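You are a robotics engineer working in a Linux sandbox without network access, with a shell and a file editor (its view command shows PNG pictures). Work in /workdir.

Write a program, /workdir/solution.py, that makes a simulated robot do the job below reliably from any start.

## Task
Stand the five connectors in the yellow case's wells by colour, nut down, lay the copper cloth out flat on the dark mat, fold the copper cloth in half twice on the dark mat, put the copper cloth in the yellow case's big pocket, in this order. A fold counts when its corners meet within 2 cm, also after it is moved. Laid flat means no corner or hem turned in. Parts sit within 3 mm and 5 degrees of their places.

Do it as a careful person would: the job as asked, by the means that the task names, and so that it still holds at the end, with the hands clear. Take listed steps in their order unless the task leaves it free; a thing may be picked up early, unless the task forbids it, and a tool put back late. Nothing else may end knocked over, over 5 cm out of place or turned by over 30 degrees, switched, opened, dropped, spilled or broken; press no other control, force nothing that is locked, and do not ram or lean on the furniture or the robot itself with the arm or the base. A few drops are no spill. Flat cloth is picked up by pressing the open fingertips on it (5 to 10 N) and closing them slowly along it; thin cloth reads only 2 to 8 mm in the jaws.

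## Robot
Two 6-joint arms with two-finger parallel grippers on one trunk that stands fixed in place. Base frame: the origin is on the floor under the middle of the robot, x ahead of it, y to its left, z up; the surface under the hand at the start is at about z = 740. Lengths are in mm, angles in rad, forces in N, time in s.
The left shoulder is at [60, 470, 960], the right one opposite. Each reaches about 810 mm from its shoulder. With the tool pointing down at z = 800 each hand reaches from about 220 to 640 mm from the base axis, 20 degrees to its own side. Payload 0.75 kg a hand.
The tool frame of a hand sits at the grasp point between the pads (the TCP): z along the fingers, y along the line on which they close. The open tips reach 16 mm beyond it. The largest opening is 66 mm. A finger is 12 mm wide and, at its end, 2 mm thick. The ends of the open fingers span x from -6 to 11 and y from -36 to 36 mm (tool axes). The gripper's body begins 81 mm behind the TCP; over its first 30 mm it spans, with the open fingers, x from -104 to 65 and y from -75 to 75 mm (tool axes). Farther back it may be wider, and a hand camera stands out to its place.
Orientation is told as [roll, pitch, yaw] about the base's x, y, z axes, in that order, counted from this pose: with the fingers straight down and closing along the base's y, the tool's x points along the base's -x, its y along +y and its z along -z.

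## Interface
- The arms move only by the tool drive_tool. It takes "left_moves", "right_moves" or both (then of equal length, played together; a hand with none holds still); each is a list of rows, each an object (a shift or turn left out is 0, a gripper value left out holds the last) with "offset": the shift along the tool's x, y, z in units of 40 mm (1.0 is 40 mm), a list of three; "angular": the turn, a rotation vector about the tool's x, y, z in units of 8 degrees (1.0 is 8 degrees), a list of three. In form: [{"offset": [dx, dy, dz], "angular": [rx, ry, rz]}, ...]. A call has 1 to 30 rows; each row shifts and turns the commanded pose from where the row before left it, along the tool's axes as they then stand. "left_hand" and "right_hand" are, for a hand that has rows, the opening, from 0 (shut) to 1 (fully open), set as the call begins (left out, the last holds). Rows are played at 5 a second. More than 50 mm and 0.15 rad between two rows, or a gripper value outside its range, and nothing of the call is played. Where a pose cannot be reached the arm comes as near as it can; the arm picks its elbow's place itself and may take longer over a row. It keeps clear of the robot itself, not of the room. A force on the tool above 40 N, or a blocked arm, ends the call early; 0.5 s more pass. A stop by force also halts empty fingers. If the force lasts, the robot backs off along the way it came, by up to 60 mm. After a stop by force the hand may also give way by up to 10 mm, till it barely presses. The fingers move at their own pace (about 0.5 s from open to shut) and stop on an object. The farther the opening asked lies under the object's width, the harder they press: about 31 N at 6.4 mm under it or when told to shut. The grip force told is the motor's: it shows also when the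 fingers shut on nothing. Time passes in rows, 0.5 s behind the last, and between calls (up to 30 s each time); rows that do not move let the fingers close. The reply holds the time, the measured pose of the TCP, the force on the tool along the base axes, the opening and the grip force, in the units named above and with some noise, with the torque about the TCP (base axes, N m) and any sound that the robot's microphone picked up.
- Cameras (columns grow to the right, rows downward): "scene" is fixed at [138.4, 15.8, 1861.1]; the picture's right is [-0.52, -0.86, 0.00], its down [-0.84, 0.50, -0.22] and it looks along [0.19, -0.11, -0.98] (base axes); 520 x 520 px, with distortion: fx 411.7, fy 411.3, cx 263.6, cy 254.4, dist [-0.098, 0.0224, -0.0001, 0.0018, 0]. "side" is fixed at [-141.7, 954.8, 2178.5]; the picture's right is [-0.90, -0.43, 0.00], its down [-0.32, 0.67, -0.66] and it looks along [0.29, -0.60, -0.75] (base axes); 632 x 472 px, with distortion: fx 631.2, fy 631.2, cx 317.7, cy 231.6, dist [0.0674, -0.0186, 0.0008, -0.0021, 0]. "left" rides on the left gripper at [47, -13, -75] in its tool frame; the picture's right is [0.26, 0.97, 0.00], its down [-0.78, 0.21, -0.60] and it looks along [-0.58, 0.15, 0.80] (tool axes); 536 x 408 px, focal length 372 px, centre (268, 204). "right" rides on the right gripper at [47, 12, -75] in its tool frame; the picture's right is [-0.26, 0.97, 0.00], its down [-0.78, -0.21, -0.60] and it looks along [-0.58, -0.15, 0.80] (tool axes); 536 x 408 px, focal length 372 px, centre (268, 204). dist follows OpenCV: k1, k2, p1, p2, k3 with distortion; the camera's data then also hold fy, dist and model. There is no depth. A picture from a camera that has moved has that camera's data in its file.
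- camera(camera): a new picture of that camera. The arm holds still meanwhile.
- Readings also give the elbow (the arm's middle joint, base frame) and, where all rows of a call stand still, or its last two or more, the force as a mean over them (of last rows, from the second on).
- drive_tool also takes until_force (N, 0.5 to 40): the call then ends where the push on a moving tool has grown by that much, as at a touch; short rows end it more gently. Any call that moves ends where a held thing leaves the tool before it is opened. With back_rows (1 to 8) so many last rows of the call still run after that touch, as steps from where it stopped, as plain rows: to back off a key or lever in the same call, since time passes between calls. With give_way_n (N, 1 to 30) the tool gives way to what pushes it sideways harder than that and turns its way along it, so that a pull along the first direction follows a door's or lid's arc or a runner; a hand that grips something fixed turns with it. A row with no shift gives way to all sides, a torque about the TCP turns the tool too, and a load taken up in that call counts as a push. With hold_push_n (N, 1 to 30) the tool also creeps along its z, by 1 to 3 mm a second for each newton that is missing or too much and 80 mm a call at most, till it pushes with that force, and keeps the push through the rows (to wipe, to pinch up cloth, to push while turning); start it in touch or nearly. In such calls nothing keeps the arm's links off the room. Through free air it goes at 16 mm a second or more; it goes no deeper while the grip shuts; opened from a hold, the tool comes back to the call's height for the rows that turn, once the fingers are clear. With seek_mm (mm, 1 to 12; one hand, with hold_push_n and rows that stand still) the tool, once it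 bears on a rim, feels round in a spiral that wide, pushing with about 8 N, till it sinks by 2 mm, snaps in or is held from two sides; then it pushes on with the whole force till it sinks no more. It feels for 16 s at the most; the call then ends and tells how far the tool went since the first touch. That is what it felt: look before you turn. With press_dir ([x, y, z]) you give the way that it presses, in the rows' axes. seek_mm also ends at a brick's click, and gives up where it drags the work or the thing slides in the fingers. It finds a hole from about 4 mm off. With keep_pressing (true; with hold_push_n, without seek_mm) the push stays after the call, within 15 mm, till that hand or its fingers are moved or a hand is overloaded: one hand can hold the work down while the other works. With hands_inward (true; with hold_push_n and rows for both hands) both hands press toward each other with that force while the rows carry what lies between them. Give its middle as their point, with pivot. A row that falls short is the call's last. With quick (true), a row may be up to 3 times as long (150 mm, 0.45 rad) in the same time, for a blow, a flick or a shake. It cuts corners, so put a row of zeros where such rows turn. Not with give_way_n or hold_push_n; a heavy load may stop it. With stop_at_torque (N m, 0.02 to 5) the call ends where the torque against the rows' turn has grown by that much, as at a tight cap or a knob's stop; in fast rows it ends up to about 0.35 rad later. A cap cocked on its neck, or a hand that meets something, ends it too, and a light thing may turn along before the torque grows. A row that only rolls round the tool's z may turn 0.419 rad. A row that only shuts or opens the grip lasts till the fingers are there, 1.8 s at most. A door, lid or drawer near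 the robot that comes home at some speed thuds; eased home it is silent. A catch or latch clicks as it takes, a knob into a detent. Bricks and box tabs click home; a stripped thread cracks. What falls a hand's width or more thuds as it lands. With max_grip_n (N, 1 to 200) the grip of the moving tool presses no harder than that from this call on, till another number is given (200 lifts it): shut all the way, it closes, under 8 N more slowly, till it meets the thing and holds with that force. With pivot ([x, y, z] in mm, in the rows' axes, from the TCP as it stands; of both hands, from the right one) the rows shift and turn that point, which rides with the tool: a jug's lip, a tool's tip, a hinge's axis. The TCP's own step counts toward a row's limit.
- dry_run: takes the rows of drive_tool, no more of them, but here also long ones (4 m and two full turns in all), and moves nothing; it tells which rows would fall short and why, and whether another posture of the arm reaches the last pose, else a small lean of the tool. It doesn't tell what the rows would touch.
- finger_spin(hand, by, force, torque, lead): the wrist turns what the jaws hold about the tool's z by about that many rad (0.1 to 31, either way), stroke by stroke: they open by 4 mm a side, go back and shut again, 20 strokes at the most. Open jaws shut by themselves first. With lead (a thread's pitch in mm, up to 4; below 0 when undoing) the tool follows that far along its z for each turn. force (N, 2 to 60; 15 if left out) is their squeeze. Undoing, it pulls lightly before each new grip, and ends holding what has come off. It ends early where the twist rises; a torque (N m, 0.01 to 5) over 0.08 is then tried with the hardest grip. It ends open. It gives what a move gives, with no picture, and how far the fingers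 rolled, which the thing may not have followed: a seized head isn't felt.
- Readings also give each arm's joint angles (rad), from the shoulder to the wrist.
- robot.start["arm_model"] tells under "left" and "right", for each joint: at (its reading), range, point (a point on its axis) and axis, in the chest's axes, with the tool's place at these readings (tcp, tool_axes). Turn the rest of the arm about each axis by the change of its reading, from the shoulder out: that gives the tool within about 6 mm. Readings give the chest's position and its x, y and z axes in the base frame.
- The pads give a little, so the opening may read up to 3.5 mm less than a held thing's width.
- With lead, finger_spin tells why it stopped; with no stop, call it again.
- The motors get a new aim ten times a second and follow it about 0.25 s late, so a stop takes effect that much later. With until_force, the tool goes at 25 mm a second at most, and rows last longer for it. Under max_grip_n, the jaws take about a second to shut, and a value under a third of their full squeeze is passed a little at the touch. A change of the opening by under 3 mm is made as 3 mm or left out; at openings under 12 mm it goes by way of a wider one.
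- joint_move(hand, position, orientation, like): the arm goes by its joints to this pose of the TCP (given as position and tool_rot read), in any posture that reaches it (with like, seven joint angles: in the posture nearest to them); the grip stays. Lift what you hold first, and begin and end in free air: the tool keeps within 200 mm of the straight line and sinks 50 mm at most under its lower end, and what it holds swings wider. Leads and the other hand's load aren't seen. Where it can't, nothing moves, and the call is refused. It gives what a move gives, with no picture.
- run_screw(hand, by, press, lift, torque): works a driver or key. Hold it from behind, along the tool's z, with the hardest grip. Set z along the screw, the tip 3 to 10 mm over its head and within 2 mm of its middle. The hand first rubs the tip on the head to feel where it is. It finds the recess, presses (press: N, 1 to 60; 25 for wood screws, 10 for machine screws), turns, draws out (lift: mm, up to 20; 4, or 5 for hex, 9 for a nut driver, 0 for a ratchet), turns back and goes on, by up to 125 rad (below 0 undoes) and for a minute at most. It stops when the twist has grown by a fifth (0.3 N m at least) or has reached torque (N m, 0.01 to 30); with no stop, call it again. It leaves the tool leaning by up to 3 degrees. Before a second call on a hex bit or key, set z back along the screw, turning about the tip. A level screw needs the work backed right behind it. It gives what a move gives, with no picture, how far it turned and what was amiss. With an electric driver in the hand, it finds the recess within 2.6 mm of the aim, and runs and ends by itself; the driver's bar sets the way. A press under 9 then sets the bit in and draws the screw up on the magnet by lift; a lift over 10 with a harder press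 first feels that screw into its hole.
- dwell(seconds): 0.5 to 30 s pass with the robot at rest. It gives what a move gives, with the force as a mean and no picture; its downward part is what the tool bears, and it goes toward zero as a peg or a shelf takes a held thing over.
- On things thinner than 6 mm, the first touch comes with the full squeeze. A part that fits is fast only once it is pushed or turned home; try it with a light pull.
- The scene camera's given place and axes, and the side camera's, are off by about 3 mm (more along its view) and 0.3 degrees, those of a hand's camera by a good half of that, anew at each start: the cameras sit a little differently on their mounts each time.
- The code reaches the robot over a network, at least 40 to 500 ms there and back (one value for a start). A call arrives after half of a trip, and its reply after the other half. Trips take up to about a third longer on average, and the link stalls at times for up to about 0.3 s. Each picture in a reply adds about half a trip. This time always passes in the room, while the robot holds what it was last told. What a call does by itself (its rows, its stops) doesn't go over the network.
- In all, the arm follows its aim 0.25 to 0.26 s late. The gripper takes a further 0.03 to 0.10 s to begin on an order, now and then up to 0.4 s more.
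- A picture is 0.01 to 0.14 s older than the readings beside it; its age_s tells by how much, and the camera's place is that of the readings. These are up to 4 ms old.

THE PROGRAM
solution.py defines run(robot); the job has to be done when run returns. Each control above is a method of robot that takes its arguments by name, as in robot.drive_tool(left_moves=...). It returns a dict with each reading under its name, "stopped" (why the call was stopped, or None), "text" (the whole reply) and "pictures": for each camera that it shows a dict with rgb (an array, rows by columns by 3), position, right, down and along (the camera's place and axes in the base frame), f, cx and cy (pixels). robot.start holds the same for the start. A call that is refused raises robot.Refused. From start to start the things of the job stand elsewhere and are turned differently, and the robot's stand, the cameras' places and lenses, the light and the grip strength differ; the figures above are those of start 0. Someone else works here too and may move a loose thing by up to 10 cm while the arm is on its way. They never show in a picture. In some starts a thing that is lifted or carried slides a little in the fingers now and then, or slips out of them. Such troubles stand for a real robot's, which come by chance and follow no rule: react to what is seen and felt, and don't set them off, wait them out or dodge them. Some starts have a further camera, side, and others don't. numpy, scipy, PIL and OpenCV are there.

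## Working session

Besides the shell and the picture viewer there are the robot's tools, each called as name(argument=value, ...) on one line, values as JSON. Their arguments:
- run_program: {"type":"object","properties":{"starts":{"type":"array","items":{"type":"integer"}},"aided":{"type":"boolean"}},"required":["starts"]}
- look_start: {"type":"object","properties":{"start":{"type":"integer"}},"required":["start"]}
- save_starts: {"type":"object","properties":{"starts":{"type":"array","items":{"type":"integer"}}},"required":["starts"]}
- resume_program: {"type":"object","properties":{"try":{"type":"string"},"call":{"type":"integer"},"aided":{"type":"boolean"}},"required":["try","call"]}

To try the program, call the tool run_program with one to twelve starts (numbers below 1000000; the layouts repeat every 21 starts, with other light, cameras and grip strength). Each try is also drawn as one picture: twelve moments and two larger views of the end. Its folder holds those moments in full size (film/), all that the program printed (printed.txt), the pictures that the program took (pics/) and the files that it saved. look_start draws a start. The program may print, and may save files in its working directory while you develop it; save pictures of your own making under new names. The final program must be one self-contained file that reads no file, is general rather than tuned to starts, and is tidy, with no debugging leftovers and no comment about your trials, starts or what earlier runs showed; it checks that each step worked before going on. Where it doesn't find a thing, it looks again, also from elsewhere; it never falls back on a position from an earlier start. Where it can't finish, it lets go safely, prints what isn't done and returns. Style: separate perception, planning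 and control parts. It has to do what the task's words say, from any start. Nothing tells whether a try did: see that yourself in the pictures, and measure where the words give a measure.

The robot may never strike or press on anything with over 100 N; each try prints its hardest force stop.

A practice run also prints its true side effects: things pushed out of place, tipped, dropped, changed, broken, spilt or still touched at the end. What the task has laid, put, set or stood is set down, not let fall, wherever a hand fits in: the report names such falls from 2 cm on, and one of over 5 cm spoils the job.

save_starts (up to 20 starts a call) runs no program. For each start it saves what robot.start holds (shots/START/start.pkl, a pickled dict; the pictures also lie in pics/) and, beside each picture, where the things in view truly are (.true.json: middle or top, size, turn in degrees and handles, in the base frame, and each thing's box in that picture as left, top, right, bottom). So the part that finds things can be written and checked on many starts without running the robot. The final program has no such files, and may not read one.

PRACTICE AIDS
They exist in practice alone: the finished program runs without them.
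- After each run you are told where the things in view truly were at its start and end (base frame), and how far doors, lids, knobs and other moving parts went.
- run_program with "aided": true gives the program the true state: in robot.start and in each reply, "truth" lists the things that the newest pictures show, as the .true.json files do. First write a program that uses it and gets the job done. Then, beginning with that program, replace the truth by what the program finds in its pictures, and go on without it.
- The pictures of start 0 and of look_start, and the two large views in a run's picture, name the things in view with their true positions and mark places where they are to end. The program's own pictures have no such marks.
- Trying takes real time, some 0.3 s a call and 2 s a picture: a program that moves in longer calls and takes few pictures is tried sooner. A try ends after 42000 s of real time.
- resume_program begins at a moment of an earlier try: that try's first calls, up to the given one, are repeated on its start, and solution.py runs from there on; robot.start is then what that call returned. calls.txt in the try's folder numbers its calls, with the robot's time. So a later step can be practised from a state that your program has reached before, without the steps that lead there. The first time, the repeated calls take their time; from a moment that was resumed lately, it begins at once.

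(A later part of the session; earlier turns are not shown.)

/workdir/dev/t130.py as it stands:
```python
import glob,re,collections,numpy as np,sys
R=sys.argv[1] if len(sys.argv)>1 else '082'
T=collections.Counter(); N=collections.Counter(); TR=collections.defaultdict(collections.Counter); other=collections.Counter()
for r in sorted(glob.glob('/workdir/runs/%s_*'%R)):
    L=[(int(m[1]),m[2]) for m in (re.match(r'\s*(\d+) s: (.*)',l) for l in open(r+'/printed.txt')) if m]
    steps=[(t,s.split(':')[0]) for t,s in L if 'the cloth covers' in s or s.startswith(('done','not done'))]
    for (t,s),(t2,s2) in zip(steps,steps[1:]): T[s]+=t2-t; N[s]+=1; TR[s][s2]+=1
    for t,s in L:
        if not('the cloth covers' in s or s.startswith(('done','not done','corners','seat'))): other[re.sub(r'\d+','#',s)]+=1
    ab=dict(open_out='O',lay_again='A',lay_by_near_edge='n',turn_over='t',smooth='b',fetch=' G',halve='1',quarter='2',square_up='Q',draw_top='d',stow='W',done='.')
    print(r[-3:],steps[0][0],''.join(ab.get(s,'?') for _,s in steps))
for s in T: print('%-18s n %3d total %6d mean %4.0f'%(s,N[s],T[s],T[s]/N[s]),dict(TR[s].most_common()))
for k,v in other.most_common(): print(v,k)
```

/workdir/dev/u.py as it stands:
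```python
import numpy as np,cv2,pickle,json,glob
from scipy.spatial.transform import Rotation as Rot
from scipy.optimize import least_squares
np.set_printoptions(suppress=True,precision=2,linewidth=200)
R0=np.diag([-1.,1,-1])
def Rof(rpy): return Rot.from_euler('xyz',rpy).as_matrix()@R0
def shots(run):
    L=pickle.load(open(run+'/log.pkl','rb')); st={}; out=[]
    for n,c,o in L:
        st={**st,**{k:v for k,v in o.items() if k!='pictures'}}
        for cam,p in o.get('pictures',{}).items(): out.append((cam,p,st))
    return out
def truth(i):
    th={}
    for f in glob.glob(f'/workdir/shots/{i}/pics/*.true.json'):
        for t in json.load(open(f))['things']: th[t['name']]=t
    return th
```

```bash
cd /workdir; cat src/50_control.py src/60_survey.py; ls dev | tr '\n' ' '; cat dev/build.py dev/c7.py dev/c8.py dev/e60.py; nproc
```

```text
# ======================================================================================
# Control: the robot's calls, in true poses
# ======================================================================================

OUT_OF_REACH = "out of reach"


class Rig:
    """Moves the hands and takes pictures, with the arms' errors taken out."""

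    MAX_ROWS = 30

    def __init__(self, robot):
        self.robot = robot
        self.readings = {key: value for key, value in robot.start.items() if key != "pictures"}
        chest = np.array(self.readings["chest position"])
        self.arms = {hand: Arm(self.readings["arm_model"][hand], chest) for hand in HANDS}
        self.aims = {hand: self.read_frame(hand) for hand in HANDS}
        self.fixed_cameras = [camera for camera in ("scene", "side") if camera in robot.start.get("pictures", {})]
        self.tones = {}
        self.scene_twist = np.zeros(6)

    def call(self, control, **arguments):
        try:
            reply = getattr(self.robot, control)(**arguments)
        except self.robot.Refused as refusal:
            raise Setback(f"a call was refused: {refusal}") from refusal
        self.readings.update({key: value for key, value in reply.items() if key != "pictures"})
        return reply

    def joints(self, hand):
        return np.array(self.readings[hand + "_joint angles"])[Arm.JOINTS]

    def read_frame(self, hand):
        rotation = Rotation.from_euler("xyz", self.readings[hand + "_tool_rot"]).as_matrix()
        return frame(rotation @ FINGERS_DOWN, self.readings[hand + "_position"])

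    def tool(self, hand):
        return self.arms[hand].correction(self.joints(hand)) @ self.read_frame(hand)

    def pose(self, hand):
        tool = self.tool(hand)
        return pose_of(tool, self.arms[hand].bearing(tool[:3, 3]) - self.joints(hand)[5] * self.arms[hand].roll_sign)

    def lag(self, hand):
        """The twist from where the hand was told to be to where it is."""
        return twist_of(np.linalg.inv(self.aims[hand]) @ self.read_frame(hand))

    def gap(self, hand):
        return self.readings[hand + "_finger_gap"]

    def look(self, camera):
        view = View(self.call("camera", camera=camera)["pictures"][camera], self.tones.get(camera))
        if camera in HANDS:
            view.joints, view.tool, view.gap = self.joints(camera), self.tool(camera), self.gap(camera)
            view.frame = self.arms[camera].true_camera(view.joints, view.read_frame)
        elif camera == "scene":
            view.frame = view.read_frame @ twist(self.scene_twist)
        return view

    def rows(self, hand, poses, start, longest=1.0):
        """Rows that lead from the read frame start through the true poses."""
        arm, q, rows = self.arms[hand], self.joints(hand), []
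        for p in poses:
            solved = arm.joints_for(p, 0.0)
            q = q if solved is None else solved
            goal = np.linalg.inv(arm.correction(q)) @ frame_of(p)
            step = np.linalg.inv(start) @ goal
            shift, rotvec = step[:3, 3], rotvec_of(step[:3, :3])
            shift = shift * min(1.0, longest * 49 / max(norm(shift), 1e-9))
            rotvec = rotvec * min(1.0, longest * 0.148 / max(norm(rotvec), 1e-9))
            rows.append(np.r_[rotvec, shift])
            start = start @ twist(rows[-1])
        return rows

    @staticmethod
    def moves(rows):
        return {hand + "_moves": [{"offset": (s[3:] / 40).tolist(), "angular": (s[:3] / (8 * DEG)).tolist()}
                                  for s in steps] for hand, steps in rows.items()}

    def drive(self, rows, gaps=None, **options):
        """Plays rows (hand: list of twists in the tool's axes). Gives why it stopped, or None."""
        count = len(next(iter(rows.values())))
        for first in range(0, count, self.MAX_ROWS):
            part = {hand: steps[first:first + self.MAX_ROWS] for hand, steps in rows.items()}
            arguments = self.moves(part)
            if first == 0:
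                arguments.update({hand + "_hand": float(gap / FULL_GAP) for hand, gap in (gaps or {}).items()})
            reply = self.call("drive_tool", **arguments, **options)
            stopped = reply["stopped"] or (OUT_OF_REACH if OUT_OF_REACH in reply["text"] else None)
            for hand, steps in part.items():
                for step in steps:
                    self.aims[hand] = self.aims[hand] @ twist(step)
                if stopped or norm(self.lag(hand)[3:]) > 45:
                    self.aims[hand] = self.read_frame(hand)
                elif "hold_push_n" in options:
                    self.aims[hand] = self.aims[hand] @ frame(np.eye(3), self.lag(hand)[5] * UP)
            if stopped:
                return stopped
        return None

    def glide(self, paths, pace=35.0, gaps=None, rest=0, heed=0.2, **options):
        """Leads the hands through their poses (hand: list of poses), pace mm a row.

        heed: the share of the joints' present lag that the way makes up for.
        """
        paths = {hand: [self.pose(hand), *path] for hand, path in paths.items()}
        legs = {hand: list(zip(path, path[1:])) for hand, path in paths.items()}
        poses = {hand: [] for hand in paths}
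        for leg in zip(*legs.values()):
            count = max(max(norm(b[:3] - a[:3]) / pace, norm(b[3:] - a[3:]) / min(0.125, pace / 150))
                        for a, b in leg)
            count = max(1, int(np.ceil(count - 0.2)))
            for hand, (a, b) in zip(paths, leg):
                poses[hand] += [a + (b - a) * (k + 1) / count for k in range(count)]
        for hand in paths:
            self.aims[hand] = self.aims[hand] @ twist(heed * self.lag(hand))
        rows = {hand: self.rows(hand, poses[hand], self.aims[hand]) + [np.zeros(6)] * rest
                for hand in paths}
        return self.drive(rows, gaps, **options)

    def settle(self, goals, **options):
        """A short step to the goals (hand: pose) that makes up for the joints' present lag."""
        stopped = self.glide({hand: [goal] for hand, goal in goals.items()}, pace=5, heed=0.75, **options)
        if stopped and stopped != OUT_OF_REACH:
            raise Setback("the way is blocked")

    def descend(self, goals, heights, offset=raised, **options):
        """Comes down on the goals step by step. The joints keep turning one way, so their lag is steady."""
        for height in heights:
            self.settle({hand: offset(goal, height) for hand, goal in goals.items()}, **options)

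    def slide(self, hand, start, finish, push):
        """Moves the pressing hand from one pose to the other, and makes up for what friction holds back."""
        for _ in range(3):
            frames = [frame_of(p) for p in np.linspace(start, finish, int(norm(finish[:2] - start[:2]) / 10) + 2)]
            self.drive({hand: steps_through(frames)}, hold_push_n=push)
            start = np.r_[self.pose(hand)[:2], finish[2:]]
            if norm(finish[:2] - start[:2]) < 3:
                break

    def still(self, hands, count, gaps=None, **options):
        return self.drive({hand: [np.zeros(6)] * count for hand in hands}, gaps, **options)


# ======================================================================================
# The job
# ======================================================================================

PARK = {"left": pose((170, 690), 1020, 0.6), "right": pose((170, -690), 1020, -0.6)}
OUTLOOK = {"left": pose((260, 220), 1120, -0.4), "right": pose((260, -300), 1120, 0.2)}

# Places from which the hands look at the landmarks: offset, height, yaw, lean (degrees).
SURVEY_VIEWS = {
    "right": [("case", (-170, 0), 1030, 0, (0, 0)), ("case", (-120, 0), 880, 0, (0, 0)),
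              ("case", (-100, 60), 900, -55, (0, 0)), ("case", (-60, -20), 960, 10, (-22, 0)),
              ("case", (-110, -70), 900, 65, (0, 0)), ("mat", (-130, -200), 1000, 45, (0, 0)),
              ("mat", (-110, -60), 900, 130, (10, 15)), ("mat", (-60, -70), 940, 55, (12, 16)),
              ("mat", (60, -120), 890, -40, (20, 15))],
    "left": [("mat", (-160, 140), 1030, -40, (0, 0)), ("mat", (-100, 200), 900, 0, (0, 0)),
             ("mat", (60, 170), 870, 5, (22, -12)), ("mat", (-60, 50), 950, -80, (10, -20)),
             ("mat", (-120, -30), 890, -90, (12, -30)), ("mat", (-110, 130), 890, -140, (0, 0)),
             ("mat", (-130, 150), 880, 100, (0, 0))],
}


class Job:
    """What all steps share: the robot, where the mat and the case are, and how the hands hold the cloth."""

    def __init__(self, robot):
        self.rig, self.began = Rig(robot), time.monotonic()
        self.mat = self.case = None
        self.touch = np.array([2.0, 2.0])
        self.held = {}

    def clock(self):
        return self.rig.readings["clock"]

    def report(self, text):
        print(f"{self.clock():5.0f} s: {text}")

    def park(self, *hands):
        """Takes the hands up and out of the fixed cameras' way."""
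        rig = self.rig
        paths = {}
        for hand in hands:
            now = rig.pose(hand)
            if norm(now[:3] - PARK[hand][:3]) > 40:
                clear = now if now[2] > 900 else rig.arms[hand].reaching(now[:2], 890, now[3], now[4:])
                paths[hand] = [clear, PARK[hand]]
        if paths and rig.glide(paths, pace=45):
            for hand in [*paths] * 2:
                rig.glide({hand: [PARK[hand]]}, pace=30)

    def overviews(self, free=HANDS):
        """Pictures of the bench from one place after another, with the free hands out of the way."""
        self.park(*free)
        for camera in self.rig.fixed_cameras:
            yield self.rig.look(camera)
        for hand in free:
            self.rig.glide({hand: [OUTLOOK[hand]]}, pace=45, rest=1)
            view = self.rig.look(hand)
            self.park(hand)
            yield view

    def first_seen(self, find, what, free=HANDS):
        for view in self.overviews(free):
            found = find(view)
            if found is not None:
                return found
        raise Setback(f"the {what} is not to be seen")

    def find_landmarks(self):
        """Finds the mat and the case again, in case they have been moved."""
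        scene = next(self.overviews())
        for name, place in (("mat", find_mat(scene)), ("case", find_case(scene))):
            if place is not None and norm(place[:2] - getattr(self, name)[:2]) > 4:
                setattr(self, name, place)

    def learn_tone(self, camera, view):
        """Takes a camera's colour cast from its first good view of the mat."""
        tone = None if camera in self.rig.tones else view.tone_on(self.mat)
        if tone:
            self.rig.tones[camera] = tone
            view.set_tone(tone)

    def survey(self):
        """Finds the mat and the case, and measures each arm's errors against them."""
        rig = self.rig
        self.mat = self.first_seen(find_mat, "mat")
        scene = rig.look("scene")
        self.learn_tone("scene", scene)
        self.case = self.first_seen(find_case, "case")
        survey = Survey(rig.arms, self.mat, self.case)
        survey.add("scene", scene, 0.9 * DEG)
        for hand in HANDS:
            doubt = 9 * DEG
            for landmark, offset, z, yaw, lean in SURVEY_VIEWS[hand]:
                goal = pose(getattr(survey, landmark)[:2] + offset, z, yaw * DEG, np.array(lean) * DEG)
                if rig.arms[hand].joints_for(goal) is None:
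                    continue
                rig.glide({hand: [goal]}, pace=45, rest=1)
                view = rig.look(hand)
                self.learn_tone(hand, view)
                if survey.add(hand, view, doubt):
                    survey.solve()
                    doubt = 2.7 * DEG
            self.park(hand)
        self.mat, self.case, rig.scene_twist = survey.mat, survey.case, survey.scene_twist
base0.py build.py c2.py c3.py c4.py c5.py c6.py c7.py c8.py c9.py close.pkl common.py e1.py e10.py e11.py e12.py e13.py e14.py e15.py e16.py e17.py e18.py e19.py e2.py e20.py e3.py e30.py e31.py e32.py e33.py e34.py e4.py e40.py e41.py e42.py e43.py e44.py e45.py e46.py e5.py e50.py e51.py e52.py e53.py e6.py e60.py e7.py e70.py e71.py e72.py e8.py e9.py ed.py edit1.py edit2.py f2.pkl fake.py harness.py lib.py lint.py mm.py old2_35_cloth.py old2_80_cloth.py old_80_cloth.py p1.py p2.py p3.py p4.py p76.py p77.py p78.py p79.py p80.py p81.py p90.py p91.py p92.py p93.py r46.pkl r82.py res.sh src_v1 t1.py t10.py t100.py t101.py t102.py t103.py t104.py t105.py t106.py t107.py t108.py t109.py t11.py t110.py t111.py t112.py t113.py t114.py t115.py t116.py t117.py t118.py t12.py t120.py t121.py t122.py t123.py t124.py t125.py t126.py t127.py t128.py t13.py t130.py t131.py t132.py t133.py t134.py t14.py t15.py t16.py t17.py t18.py t19.py t2.py t20.py t21.py t22.py t23.py t24.py t25.py t26.py t27.py t28.py t29.py t3.py t30.py t31.py t32.py t33.py t34.py t35.py t36.py t37.py t38.py t39.py t4.py t40.py t41.py t42.py t43.py t44.py t45.py t46.py t47.py t48.py t49.py t5.py t50.py t51.py t52.py t53.py t54.py t55.py t56.py t57.py t58.py t59.py t6.py t60.py t61.py t62.py t63.py t64.py t65.py t66.py t67.py t68.py t69.py t7.py t70.py t71.py t72.py t73.py t74.py t75.py t76.py t77.py t78.py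 t79.py t8.py t80.py t81.py t82.py t83.py t84.py t85.py t86.py t87.py t88.py t89.py t9.py t90.py t91.py t92.py t93.py t94.py t95.py t96.py t97.py t98.py t99.py tile.py u.py vis0.py x1.py x2.py x3.py x4.py x5.py import sys,glob,pickle,base64,zlib
# build.py a.py,b.py [run call]...
src=''.join(open(f).read() for f in sorted(glob.glob('/workdir/src/*.py')))
if len(sys.argv)>1:
    st={}
    for run,c in zip(sys.argv[2::2],sys.argv[3::2]):
        st[run,int(c)]=base64.b64encode(zlib.compress(pickle.load(open(f'/workdir/runs/{run}/log.pkl','rb'))['check'][int(c)])).decode()
    src+=open('/workdir/dev/harness.py').read()+f'\nSTATES={st!r}\n'+''.join(open(f).read() for f in sys.argv[1].split(','))
compile(src,'solution.py','exec')
open('/workdir/solution.py','w').write(src)

def I(a): return str(np.rint(a).astype(int).tolist()).replace(' ','')
def F1(a): return str(np.round(np.asarray(a,float),1).tolist()).replace(' ','')
def _fmt(a):
    if isinstance(a,Tip): return 'Tip(%s,%d,f%.0f)'%(I(a.xy),heading(a.outward)/DEG,a.flaw)
    if isinstance(a,Connector): return a.name
    if isinstance(a,dict): return '{'+' '.join(k[0]+':'+_fmt(v) for k,v in a.items())+'}'
    if isinstance(a,(Shape,list)) or callable(a): return ''
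    if isinstance(a,np.ndarray): return I(a)
    return '%.2f'%a if isinstance(a,float) else str(a)
SUM=[]; LIMIT=[1e9]
class TimeUp(Exception): pass
def _wrap(cls,name,after=None,short=None,before=None):
    f=getattr(cls,name)
    def g(self,*a,**k):
        if short:
            if self.rig.readings['clock']>LIMIT[0]: raise TimeUp
            print('[%d] %s t=%d'%(NCALL[0],name.upper(),self.rig.readings['clock']),*[_fmt(x) for x in a]); SUM.append(short+(a[0].name[0] if a and isinstance(a[0],Connector) else ''))
        if before: before(self,*a,**k)
        try: r=f(self,*a,**k)
        except Setback as e:
            if short and not hasattr(e,'told'): print('   [%d] SETBACK'%NCALL[0],e); SUM.append('!'); e.told=1
            raise
        if after: after(self,r,*a,**k)
        return r
    g.__name__=name
    setattr(cls,name,g)
def corners_now(job):
    t=cloth_truth(job)
    return np.array(t['own_corners'],float) if t else None
def meet(c,strip):
    D=norm(c[:,None]-c[None]); return np.sort(D,1)[:,1].max() if strip else D.max()
def _shape(self,shape):
    t=cloth_truth(self.job); F=shape.frame()
    c=np.array(t['own_corners']) if t else np.zeros((4,3))
    print('[%d] SHAPE %.3f/%s'%(NCALL[0],shape.share,t and t['lies_open']),'true',I(c))
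    last=[s for s in ['x']+SUM if s[0] in 'DSLBFWGx'][-1].replace('Dt','Ft')
    if shape.share>.68 or last[0] in 'FW': print('      frame',I(F),I(side_lengths(F)),[_fmt(d) for d in shape.dents(8)])
    SUM.append('%d'%(100*t['lies_open']) if t else '?')
    if last[0] in 'FW' and t:
        m=meet(c,t['lies_open']>.4); print('      MEET %.0f'%m,'beyond %.0f'%beyond_pocket(shape,self.job.case) if last=='W' else ''); SUM.append('(%.0f)'%m)
def _touch(self,r,poses,gap,push):
    print('   [%d] touch %d'%(NCALL[0],gap),*['%s miss%s at%s yaw %.0f lean %.0f'%(h[0],I((self.rig.pose(h)-p)[:3]),I(self.tips(h)[:2]),p[3]/DEG,norm(p[4:])/DEG) for h,p in poses.items()])
def _shut(self,r,hands,push,*a,**k):
    c=''
    if isinstance(self,Spreading):
        self.rig.look(list(hands)[0]); c=corners_now(self.job)
    print('   [%d] gaps'%NCALL[0],[self.rig.gap(h) for h in hands],'at',[I(self.tips(h)-(0,0,744))+I(self.rig.pose(h)[4:]/DEG) for h in hands],'' if c is None or len(c)==0 else I(c))
def _take(self,r,*a,**k): print('   took',_fmt(r))
def _loc(self,r,spots,poses): print('   located',*['%s%s rise %.0f'%(h[0],I(r[h].xy-spots[h].xy),r[h].rise) for h in r])
def _hems(self,r,hems,*a,**k): c=corners_now(self.job); print('   [%d] hems'%NCALL[0],*[h[0]+I(r[h].xy-hems[h].xy) for h in r],'' if c is None else I(c))
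def _prerel(self,poses,*a,**k):
    if isinstance(self,Folding):
        self.rig.look('left' if 'left' in poses else 'scene'); c=corners_now(self.job); print('   [%d] low'%NCALL[0],[I(self.tips(h)-(0,0,744)) for h in poses],'' if c is None else I(c))
_slide=Rig.slide
def slide(self,hand,start,finish,push):
    a=self.pose(hand)-start; _slide(self,hand,start,finish,push); print('   [%d] slid'%NCALL[0],hand[0],I(finish[:2]),'miss',I(a[:3]),I((self.pose(hand)-finish)[:3]))
Rig.slide=slide
_wrap(Handling,'locate',_loc); _wrap(Folding,'find_hems',_hems); pass
_wrap(Handling,'shape',_shape); _wrap(Handling,'touch_down',_touch); _wrap(Handling,'shut',_shut); _wrap(Handling,'take',_take)
for n,s in (('open_out','O'),('lay_again','A'),('lay_by_near_edge','An'),('turn_over','At'),('draw_out','D'),('lay_triangle','S'),('lay_by_edge','L'),('smooth','B'),('fetch','G')): _wrap(Spreading,n,short=s)
for n,s in (('halve','F1'),('quarter','F2'),('square_up','FQ'),('stow','W')): _wrap(Folding,n,short=s)

def true_conn(job,c):
    for t in job.rig.readings.get('truth') or []:
        if t['name'].startswith(c.name): return t
def _round(self,r,*a): print('   [%d] loose'%NCALL[0],{k:(I(w[:3,3]),'up' if w[2,2]>.9 else int(heading(-w[:2,2])/DEG),round(float(s),2)) for k,(w,s) in self.loose.items()},'seated',sorted(self.seated))
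def _picked(self,r,c,gap,plan): p=self.rig.pose('right'); print('   [%d] picked'%NCALL[0],I(p[:3]),I(p[3:]/DEG),'gap',self.rig.gap('right'),'held',F1(self.held[:3,3]))
def _aim(self,r,c): print('   [%d] aim held'%NCALL[0],F1(self.held[:3,3]),I(self.held[:2,2]/DEG),'case',F1(self.job.case[:2]),'depth %.0f'%self.depth())
def _line(self,r,c,yaw): print('   [%d] mouth'%NCALL[0],F1((self.rig.pose('right')-r)[:3]),'yaw',int(yaw/DEG))
def _press(self,r): print('   [%d] pressed depth %.1f'%(NCALL[0],self.depth())); SUM.extend(['p']*(not r))
def _carried(self,r,c,goal): print('   [%d] carried, low %.0f'%(NCALL[0],self.lowest(c,self.rig.pose('right'))))
def _seat(self,r,c): t=true_conn(self.job,c); print('   truth',t and (t['centre'],t.get('foot_top_z')),'well',I(self.well(c)))
_wrap(Seating,'look_round',_round); _wrap(Seating,'pick_up',_picked); _wrap(Seating,'aim',_aim); _wrap(Seating,'line_up',_line); _wrap(Seating,'press_home',_press); _wrap(Seating,'carry',_carried)
_wrap(Seating,'seat',_seat,short='s'); _wrap(Seating,'stand_up',short='u'); _wrap(Seating,'set_down',short='d')
_lies=lies_at
def lies_at(view,hem,z):
    r=_lies(view,hem,z); c=corners_now(JOB[0]); print('   [%d] lifted'%NCALL[0],I(moved(view.tool,TIP*UP)-(0,0,744)),'TOP ONLY' if r else 'lower held','' if c is None else I(c)); SUM.extend(['t']*int(r)); return r
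_carry=Handling.carry
def carry(self,stations,**k):
    _carry(self,stations,**k)
    if isinstance(self,Folding) and k.get('rest')==3:
        self.rig.look('scene'); c=corners_now(self.job); print('   [%d] hanging'%NCALL[0],[I(self.tips(h)-(0,0,744)) for h in stations[0]],'' if c is None else I(c))
Handling.carry=carry

_carry2=Handling.carry
def carry(self,stations,**k):
    if isinstance(self,Folding) and SUM[-1] in('FQ','W') and len(stations)>3:
        n=3 if SUM[-1]=='FQ' else len(stations)-2
        _carry2(self,stations[:n],**k); self.rig.look('scene'); c=corners_now(self.job); print('   [%d] towing'%NCALL[0],I(self.tips('right')-(0,0,744)),'' if c is None else I(c)); _carry2(self,stations[n:],**k)
    else: _carry2(self,stations,**k)
ORDER=[[0,1,2,3]]
def _order(self,shape):
    c=corners_now(self.job)
    if c is None: return
    m=c.mean(0); ORDER[0]=[int(np.argmax((c[:,:2]-m[:2])@d)) for d in ((-1,-1),(1,-1),(1,1),(-1,1))]; print('   order',ORDER[0]); SUM.append('KL' if ORDER[0][3]%2 else 'KR')
_wrap(Folding,'halve',before=_order)
def REL(job):
    c=corners_now(job)
    if c is None: return ''
    c=c[ORDER[0]]; return ' '.join(I(c[k]-c[0]) for k in (1,2,3))+' bottom '+I(c[0])+' 3d %.0f'%meet(c,0)
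def _stack(self,r,shape):
    print('   [%d] STACK %.1f'%(NCALL[0],r),'offset',I(self.stack.offset),'top',I(self.stack.top),REL(self.job)); SUM.append('e%.0f'%r)
def _above(self,tips,z=MAT_Z):
    for h,v in self.look_along({h:Tip(t.xy,-t.outward) for h,t in tips.items()},-35).items(): print('   [%d] ABOVE'%NCALL[0],h,F1(tips[h].xy),F1(tips[h].outward*100))
def _prestack(self,shape):
    if support_z(shape.middle,self.job.mat,self.job.case)==MAT_Z: _above(self,{'left':frame_tips(shape.frame())[3]})
_wrap(Folding,'look_at_stack',_stack)
_wrap(Folding,'draw_top',short='Dt')
_bl=bluntness
def bluntness(view,corner,z):
    r=_bl(view,corner,z); c=corners_now(JOB[0]); t=''
    if c is not None:
        k=norm(c[:,:2]-corner.xy).argmin(); d=np.sort(norm(c-c[k]))[1:3]; t='short %.0f z %.0f sides %s'%((corner.xy-c[k,:2])@corner.outward,c[k,2]-743,I(d))
    print('   [%d] BLUNT %.1f'%(NCALL[0],r),I(corner.xy),t); return r
def _fold(self,r,fold,run,tilt): print('   [%d] FOLDGRIP'%NCALL[0],'run %d tilt %.2f'%(run,tilt),'held' if r else 'MISSED',I(fold.xy),REL(self.job)); SUM.append('g%.0f'%self.rig.gap('right') if r else 'm')
_wrap(Folding,'take_fold',_fold)

_strip=Folding.look_at_strip
def look_at_strip(self,shape):
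    r=_strip(self,shape); c=corners_now(self.job); SUM.append('e%.0f'%r)
    if c is None: return r
    c=c[ORDER[0]]; print('   [%d] STRIP %.1f'%(NCALL[0],r),'L',I(c[3]-c[2]),'R',I(c[0]-c[1]))
    return meet(c,1)-5 if BY_TRUTH[0] else r
BY_TRUTH=[False]
Folding.look_at_strip=look_at_strip

_lbe=Spreading.lay_by_edge
def lay_by_edge(self,face):
    print('   [%d] FACE'%NCALL[0],face,self.rig.gap('left'),self.rig.gap('right')); _lbe(self,face)
Spreading.lay_by_edge=lay_by_edge
def experiment(job):
    LIMIT[0]=235
    try:
        job.survey(); print('mat',job.mat,'case',job.case)
        while True: SUM.append('END%d'%len(Packing(job).run()))
    except TimeUp: SUM.append('TIME')
    finally: builtins.print(*SUM,'t%d'%job.rig.readings['clock'])
2
```

```bash
cd /workdir; ls runs | tail -15; grep -l BLUNT runs/*/printed.txt runs/*/*/printed.txt 2>/dev/null | wc -l; ls runs/082 | head; cat dev/r82.py dev/t133.py dev/harness.py; cat dev/lib.py
```

```text
081_start246
081_start247
081_start248
082_start252
082_start253
082_start254
082_start255
082_start256
082_start257
082_start258
082_start259
082_start260
082_start261
082_start262
082_start263
0
from lib import *
import re
def load(r):
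    calls=[l.split() for l in open(r+'/calls.txt')]
    cams=[(int(c[0]),float(c[1])) for c in calls if c[3]=='camera']
    fs=[f for f in sorted(glob.glob(r+'/pics/*.png'),key=lambda f:int(os.path.basename(f).split('_')[0])) if not os.path.basename(f).startswith('000')]
    assert len(fs)==len(cams),(len(fs),len(cams))
    P=[(t,n,f) for (n,t),f in zip(cams,fs)]
    L=[(int(m[1]),m[2]) for m in (re.match(r'\s*(\d+) s: (.*)',l) for l in open(r+'/printed.txt')) if m]
    return P,L
def before(P,t,k): return [p for p in P if p[0]<=t+.6][-k:]
RUNS={r[-3:]:load(r) for r in sorted(glob.glob('/workdir/runs/082_*'))}
def nums(s): return [float(x) for x in re.findall(r'-?\d+\.?\d*',s)]
def last(P,t,cam):
    return [p for p in P if p[0]<=t+1.6 and cam in p[2][-12:]][-1]
from r82 import *
import collections
ab=dict(open_out='O',lay_again='A',lay_by_near_edge='n',turn_over='t',smooth='b',fetch='G',halve='1',quarter='2',square_up='Q',draw_top='d',stow='W')
rows=[]
for r,(P,L) in RUNS.items():
    lay=None; prev=None; cur=None
    for t,s in L:
        if 'covers' in s:
            st=ab[s.split(':')[0]]
            if st in 'OAnt': prev=cur and (cur['after'] or cur['first']); cur=dict(run=r,lay=st,first=None,after=None,prev=prev,t=t); rows.append(cur)
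        if s.startswith('corners cut'):
            if st=='b': cur['after']=nums(s); cur['tb']=t
            else: cur['first']=nums(s); cur['ta']=t
pickle.dump(rows,open('/tmp/lays.pkl','wb'))
E=[0,3,6,9,13,99]
for lay in 'OAtn':
    R=[x for x in rows if x['lay']==lay]; F=np.array([x['first'] for x in R if x['first']]); G=np.array([x['after'] or x['first'] for x in R if x['first']])
    print(lay,len(R),'square',len(F),'pass',(G<=(9,7,7,9)).all(1).sum(),'strict',(G<=(6,6,6,6)).all(1).sum())
    for k,n in enumerate(('nR','fR','fL','nL')): print('   ',n,np.histogram(F[:,k].clip(0),E)[0],'->',np.histogram(G[:,k].clip(0),E)[0])
print('brush effect')
for k,n in enumerate(('nR','fR','fL','nL')):
    for lay in ('OAn','t'):
        X=np.array([(x['first'][k],x['after'][k]) for x in rows if x['after'] and x['lay'] in lay and x['first'][k]>(9,5,5,9)[k]])
        print(n,lay,*['%d-%d: %s'%(lo,hi,np.histogram(X[(X[:,0]>lo)&(X[:,0]<=hi),1].clip(0),E)[0]) for lo,hi in ((5,9),(9,13),(13,99))])
print('through turn_over (near<->far, same side)')
for k,n in enumerate(('nR','fR','fL','nL')):
    j=(1,0,3,2)[k]
    X=np.array([(x['prev'][k],x['first'][j],(x['after'] or x['first'])[j]) for x in rows if x['lay']=='t' and x['first'] and x['prev']])
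    print(n,*['%d-%d: %s->%s'%(lo,hi,*[np.histogram(X[(X[:,0]>lo)&(X[:,0]<=hi),c].clip(0),E)[0] for c in (1,2)]) for lo,hi in ((-1,3),(3,7),(7,99))])


# ---- development harness
import pickle, base64, zlib, traceback
np.set_printoptions(suppress=True, precision=2, linewidth=200)
import builtins, io
OUT = []
def print(*a):
    f = io.StringIO(); builtins.print(*a, file=f); OUT.append(f.getvalue())
VIEWS = []; NCALL = [0]; CHECK = {}
_call, _look = Rig.call, Rig.look
def call(self, control, **a):
    r = _call(self, control, **a); NCALL[0] += 1
    if r.get("stopped"): print("  [%d] stopped:" % NCALL[0], r["stopped"])
    odd = [l for l in r.get("text", "").split("\n") if l != "taken" and not any(l.startswith(k) for k in ("clock", "left_", "right_", "chest", "left joints allow", "right joints allow"))]
    if odd: print("  [%d] text:" % NCALL[0], odd)
    snapshot(); return r
def look(self, camera):
    v = _look(self, camera)
    VIEWS.append(dict(call=NCALL[0], camera=camera, frame=v.frame, tool=v.tool, joints=v.joints, tone=v.tone, gap=getattr(v, 'gap', None), truth=self.readings.get("truth"),
                      poses={h: self.pose(h) for h in HANDS}, gaps={h: self.gap(h) for h in HANDS}))
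    return v
Rig.call, Rig.look = call, look
JOB = [None]; FROM = [None]
def snapshot():
    j = JOB[0]
    if j is None: return
    r = j.rig
    CHECK[NCALL[0]] = pickle.dumps(dict(job={k: v for k, v in j.__dict__.items() if isinstance(v, (np.ndarray, int, float, str, bool, tuple, type(None)))},
        rig={k: v for k, v in r.__dict__.items() if k not in ("robot", "arms", "aims")}, errors={h: r.arms[h].errors for h in HANDS}))
def cloth_truth(j):
    for t in j.rig.readings.get("truth") or []:
        if t["name"] == "copper cloth": return t
def tell(j, tag=""):
    t = cloth_truth(j)
    print("[%d] %s" % (NCALL[0], tag), "t=%.0f" % j.rig.readings["clock"], "gaps", j.rig.gap("left"), j.rig.gap("right"),
          t and (np.array(t["own_corners"]).astype(int).tolist(), t["lies_open"], t["top_z"]))
class _Start:
    def __init__(s, r): s.start = r
def run(robot):
    if STATES:
        sts = [(k, pickle.loads(zlib.decompress(base64.b64decode(v)))) for k, v in STATES.items()]
        key, st = min(sts, key=lambda s: abs(s[1]["rig"]["readings"]["clock"] - robot.start["clock"]) + 50 * np.abs(np.subtract(s[1]["rig"]["readings"]["left_joint angles"], robot.start["left_joint angles"])).sum())
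        STATE_CALL = key[1]; FROM[0] = key; print("resumed", key, st["rig"]["readings"]["clock"], robot.start["clock"])
        job = Job(_Start(st["rig"]["readings"])); job.rig.robot = robot; job.rig.fixed_cameras = ['scene']
        job.__dict__.update(st["job"]); job.began = time.monotonic(); job.rig.__dict__.update(st["rig"]); NCALL[0] = STATE_CALL
        for h in HANDS: job.rig.arms[h].errors = st["errors"][h]
    else:
        job = Job(robot)
    JOB[0] = job
    try:
        experiment(job)
    except Exception:
        builtins.print('EXCEPTION')
        print("".join(l for l in traceback.format_exc().splitlines(True) if "^^" not in l and "~~" not in l)[-600:])
    finally:
        pickle.dump(dict(views=VIEWS, check=CHECK), open("log.pkl", "wb"))
        open("log.txt", "w").write("".join(OUT))
import glob,json,pickle,time,sys,os
exec(''.join(open(f).read() for f in sorted(glob.glob('/workdir/src/*.py'))))
from u import truth
np.set_printoptions(suppress=True,precision=2,linewidth=200)
def views(run,only=None):
    run='/workdir/runs/'+run; V=pickle.load(open(run+'/log.pkl','rb'))['views']
    fs=[f for f in sorted(glob.glob(run+'/pics/*.png'),key=lambda f:int(os.path.basename(f).split('_')[0])) if not os.path.basename(f).startswith('000')][-len(V):]
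    out=[]
    for f,d in zip(fs,V):
        assert d['camera'] in f,(f,d['camera'])
        if only and not only(d): continue
        p=json.load(open(f[:-4]+'.json')); p['rgb']=cv2.imread(f)[:,:,::-1]; v=View(p,d['tone']); v.frame=d['frame']; v.tool=d['tool']; v.joints=d['joints']; v.gap=d['gap']; v.info=d; v.file=f; v.call=d['call']; v.camera=d['camera']; out.append(v)
    return out
def state(run,call):
    return pickle.loads(pickle.load(open('/workdir/runs/'+run+'/log.pkl','rb'))['check'][call])
def sheet(ims,cols,name='a'):
    ims=[i if i.ndim==3 else np.dstack([i]*3) for i in ims]; ims=[np.clip(i,0,255).astype(np.uint8) for i in ims]
    H=max(i.shape[0] for i in ims)+2;W=max(i.shape[1] for i in ims)+2
    ims=[np.pad(i,((0,H-i.shape[0]),(0,W-i.shape[1]),(0,0))) for i in ims]
    while len(ims)%cols: ims.append(np.zeros((H,W,3),np.uint8))
    cv2.imwrite(f'/workdir/pics/{name}.png',np.vstack([np.hstack(ims[i:i+cols]) for i in range(0,len(ims),cols)])[:,:,::-1])
def txt(im,s,xy=(3,13)):
    im=np.ascontiguousarray(np.clip(im,0,255).astype(np.uint8)); cv2.putText(im,str(s),xy,0,.45,(255,255,0),1); return im
def ortho(v,plan,z=742):
    return v.sample(v.rgb,v.project(at_height(plan.xy,z)))
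def up(im): return np.ascontiguousarray(np.swapaxes(im,0,1)[::-1,::-1])
PAL=np.array([(70,80,100),(150,110,60),(230,200,0),(255,0,0),(255,130,0),(0,60,255),(0,200,0),(255,160,170),(255,255,255),(0,0,0),(90,0,90)],np.uint8)
def crop(im,px,r,s=1):
    o=cv2.getRectSubPix(np.clip(im,0,255).astype(np.uint8),(2*r,2*r),tuple(float(a) for a in px)); return cv2.resize(o,None,fx=s,fy=s,interpolation=cv2.INTER_NEAREST)
def overlay(v,o,r=75,s=3,centre=None):
    px=v.project(o.points); c=np.rint(px.mean(0) if centre is None else centre); im=crop(v.rgb*1.4,c-.5,r,s); ok=o.agreeing(v)
    for p,k in zip(px,ok): cv2.circle(im,tuple(np.rint((p-c+r+.5)*s-.5).astype(int)),1,(0,255,255) if k else (255,0,255),-1)
    return im
def landmarks(run,call):
    L=pickle.load(open('/workdir/runs/'+run+'/log.pkl','rb'))['check']
    k=max([c for c in L if c<=call] or [min(L)]); s=pickle.loads(L[k]); return sls: cannot access 'runs/082': No such file or directory
```

```bash
cd /workdir; grep -c BLUNT runs/*/log.txt | grep -v ':0' | awk -F'[/_:]' '{a[$2]+=$NF} END{for(k in a) print k,a[k]}' | sort; cd dev; python3 t133.py; python3 t130.py | tail -60
```

```text
062 112
063 48
064 108
070 152
071 136
074 4
076 12
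O 122 square 52 pass 17 strict 10
    nR [22  7  4 12  7] -> [21 11  7  6  7]
    fR [36  6  7  2  1] -> [38  8  1  3  2]
    fL [27  9  8  5  3] -> [34  9  2  6  1]
    nL [22 11  5 11  3] -> [25 10  4  7  6]
A 114 square 86 pass 24 strict 13
    nR [27 10  9 21 19] -> [38 13 15 18  2]
    fR [54 16 10  3  3] -> [58 16  4  6  2]
    fL [30 11 15 16 14] -> [39  9  5 15 18]
    nL [45 15  7  5 14] -> [50 16  8  5  7]
t 145 square 112 pass 44 strict 26
    nR [53 13 10 16 20] -> [59 20 16 14  3]
    fR [56 34 14  6  2] -> [69 28  3 10  2]
    fL [50 28 20 14  0] -> [63 28  6 13  2]
    nL [36 16  9 19 32] -> [46 23 16 20  7]
n 31 square 29 pass 4 strict 1
    nR [12  4  3  5  5] -> [16  4  1  7  1]
    fR [16 12  0  0  1] -> [15 13  0  0  1]
    fL [20  6  2  1  0] -> [21  5  0  2  1]
    nL [ 7  2  2 11  7] -> [ 8  2  3 12  4]
brush effect
nR OAn 5-9: [0 0 0 0 0] 9-13: [ 9  6  7 10  3] 13-99: [ 2  2  4 16  7]
nR t 5-9: [0 0 0 0 0] 9-13: [10  2  0  3  1] 13-99: [ 1  0  6 11  0]
fR OAn 5-9: [5 5 4 5 1] 9-13: [1 1 0 3 0] 13-99: [0 0 0 1 2]
fR t 5-9: [12  3  1  8  0] 9-13: [2 0 1 1 1] 13-99: [0 1 0 1 0]
fL OAn 5-9: [12  6  4  8  5] 9-13: [ 2  3  2 11  2] 13-99: [ 1  0  1  2 12]
fL t 5-9: [11  9  3  7  1] 9-13: [2 2 2 6 1] 13-99: [0 0 0 0 0]
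nL OAn 5-9: [0 0 0 0 0] 9-13: [ 3  2  2 13  4] 13-99: [ 1  1  1  8 10]
nL t 5-9: [0 0 0 0 0] 9-13: [9 3 3 3 1] 13-99: [ 0  5  4 17  2]
through turn_over (near<->far, same side)
nR -1-3: [42  6  1  0  0]->[42  6  1  0  0] 3-7: [12  6  2  2  0]->[13  7  0  1  1] 7-99: [ 2 22 11  4  2]->[14 15  2  9  1]
fR -1-3: [49 11  3  4  6]->[49 14  3  7  0] 3-7: [4 2 2 3 4]->[2 4 3 5 1] 7-99: [ 0  0  5  9 10]->[ 8  2 10  2  2]
fL -1-3: [31  7  2  4  9]->[35  9  3  5  1] 3-7: [4 7 3 2 2]->[4 7 4 3 0] 7-99: [ 1  2  4 13 21]->[ 7  7  9 12  6]
nL -1-3: [39  5  4  0  0]->[42  4  2  0  0] 3-7: [7 9 4 1 0]->[ 8 11  0  2  0] 7-99: [ 4 14 12 13  0]->[13 13  4 11  2]
252 284 ObtAbtb1 GOOAAbtb1 GOAb1 GOb12Q GObtAbtbnbtbtAbAbtbnbtbtbnbtbnbtb12Qd GObtb12Qd GObtbnbtAAAbtb12QdW.
253 302 O12Qd GO1 GObtb12Qd GO1 GObtbtbtb12Q GObtbn1 GObtAbtb1 GOb1 GObtAbtb1 GObt12Qd GObtbnbtb12QW.
254 311 OObtb1 GOAAbtbtbnbtbnAbtb12Q GOAb1 GOAAb1 GOAOO GOO GOAbtbtbnbtAAbtbtbtbtb1 GOO GObtbnbtbnbtAbtbnbtAbtb12Qd GOAb1 GObtA1 GOAbtb1 GObtbtbnbAb?
255 287 OAbtAbtAbAAbtbnb1 GOb12Qd GOO12Qd GOA12 GOObtbnb12QdW.
256 272 OAbtb1 GOAbtb1 GOAAAAAb1 GOAbtAb1 GObtb1 GOAAb1 GOAAAAbtAbtb12 GOAAb12QdW.
257 313 OO GObtb1 GOb12QW GOO GObtbtb12QdW.
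258 271 OAAOAOObtbnbtbtAbtb12Qd GOb12Qd GOAb1 GOb1 GOAb12 GO12QW.
259 359 OAbtb12Qd GOO GOOAbA12Qd GOO GOAAAbtbAbtAbtbAbtAbtAbtbAbtb1 GOO GObAb1 GObtA1 GOAb12Qd GOAAAbAbtbtbAbtb1 GOA12QdW.
260 382 Obtb1 GObtbtAbtb1 GOA12Qd GObtb1 GOAOOAb1 GOAAbtbAbtAbtbtbtb1 GOb12Qd GOAbtbnbtbtbtb1 GObtAbtbtbtAbtAbtbnAbtAbtAbtAbtbnbtbtAbtAAbtbtb1 GOb1 GOAbtbAbt12Q GOAb12QW?
261 551 O12Qd GOb12Qd GOAbtb12Qd GOAb12Q GOObtbnbtbnbtbnbtbnbtbnbtbnbtbtbnbtbnbtbn1 GObtbtbtbtb1 GO12Qd GOAbtb12QdW.
262 291 OO GObtAbtOb1 GOA1 GOAbtbtbtbtAbtbtb12Qd GObtbt1 GOA12Qd GObtbnbtb1 GOObtb12Qd GObtb1 GOAbtAbtb12Qd GOAAbAb1 GObtb12QdW.
263 297 Obtbnbt12QdWW.
open_out           n 122 total  18298 mean  150 {'smooth': 45, 'lay_again': 43, 'open_out': 18, 'fetch': 9, 'halve': 7}
smooth             n 258 total  13967 mean   54 {'turn_over': 145, 'halve': 68, 'lay_by_near_edge': 31, 'lay_again': 13, 'not done': 1}
turn_over          n 145 total   9443 mean   65 {'smooth': 108, 'lay_again': 32, 'halve': 4, 'open_out': 1}
lay_again          n 114 total   7439 mean   65 {'smooth': 78, 'lay_again': 24, 'halve': 8, 'open_out': 4}
halve              n  89 total   4569 mean   51 {'fetch': 46, 'quarter': 43}
fetch              n  87 total   4337 mean   50 {'open_out': 87}
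quarter            n  43 total   3570 mean   83 {'square_up': 40, 'fetch': 3}
square_up          n  40 total   1603 mean   40 {'draw_top': 31, 'fetch': 5, 'stow': 4}
lay_by_near_edge   n  31 total   2057 mean   66 {'smooth': 27, 'halve': 2, 'lay_again': 2}
draw_top           n  31 total    761 mean   25 {'fetch': 23, 'stow': 8}
stow               n  13 total    639 mean   49 {'done': 10, 'fetch': 1, 'not done': 1, 'stow': 1}
11 no second corner shows
4 stopped in row # (right hand): the held thing left the tool; the commanded pose is now the measured one
4 stopped in row # (left hand): the held thing left the tool; the commanded pose is now the measured one
4 the cloth has left the fingers
3 stand_up red
2 the cloth is out of reach
2 the hand was stopped on its way
1 stopped in row # (right hand): the force on the tool passed its limit at # N (the readings are from after the stop); the commanded pose is now the measured one
1 a corner is not where it was
1 the wells are not where they were
1 the way is blocked
1 the red connector is not in the fingers
```

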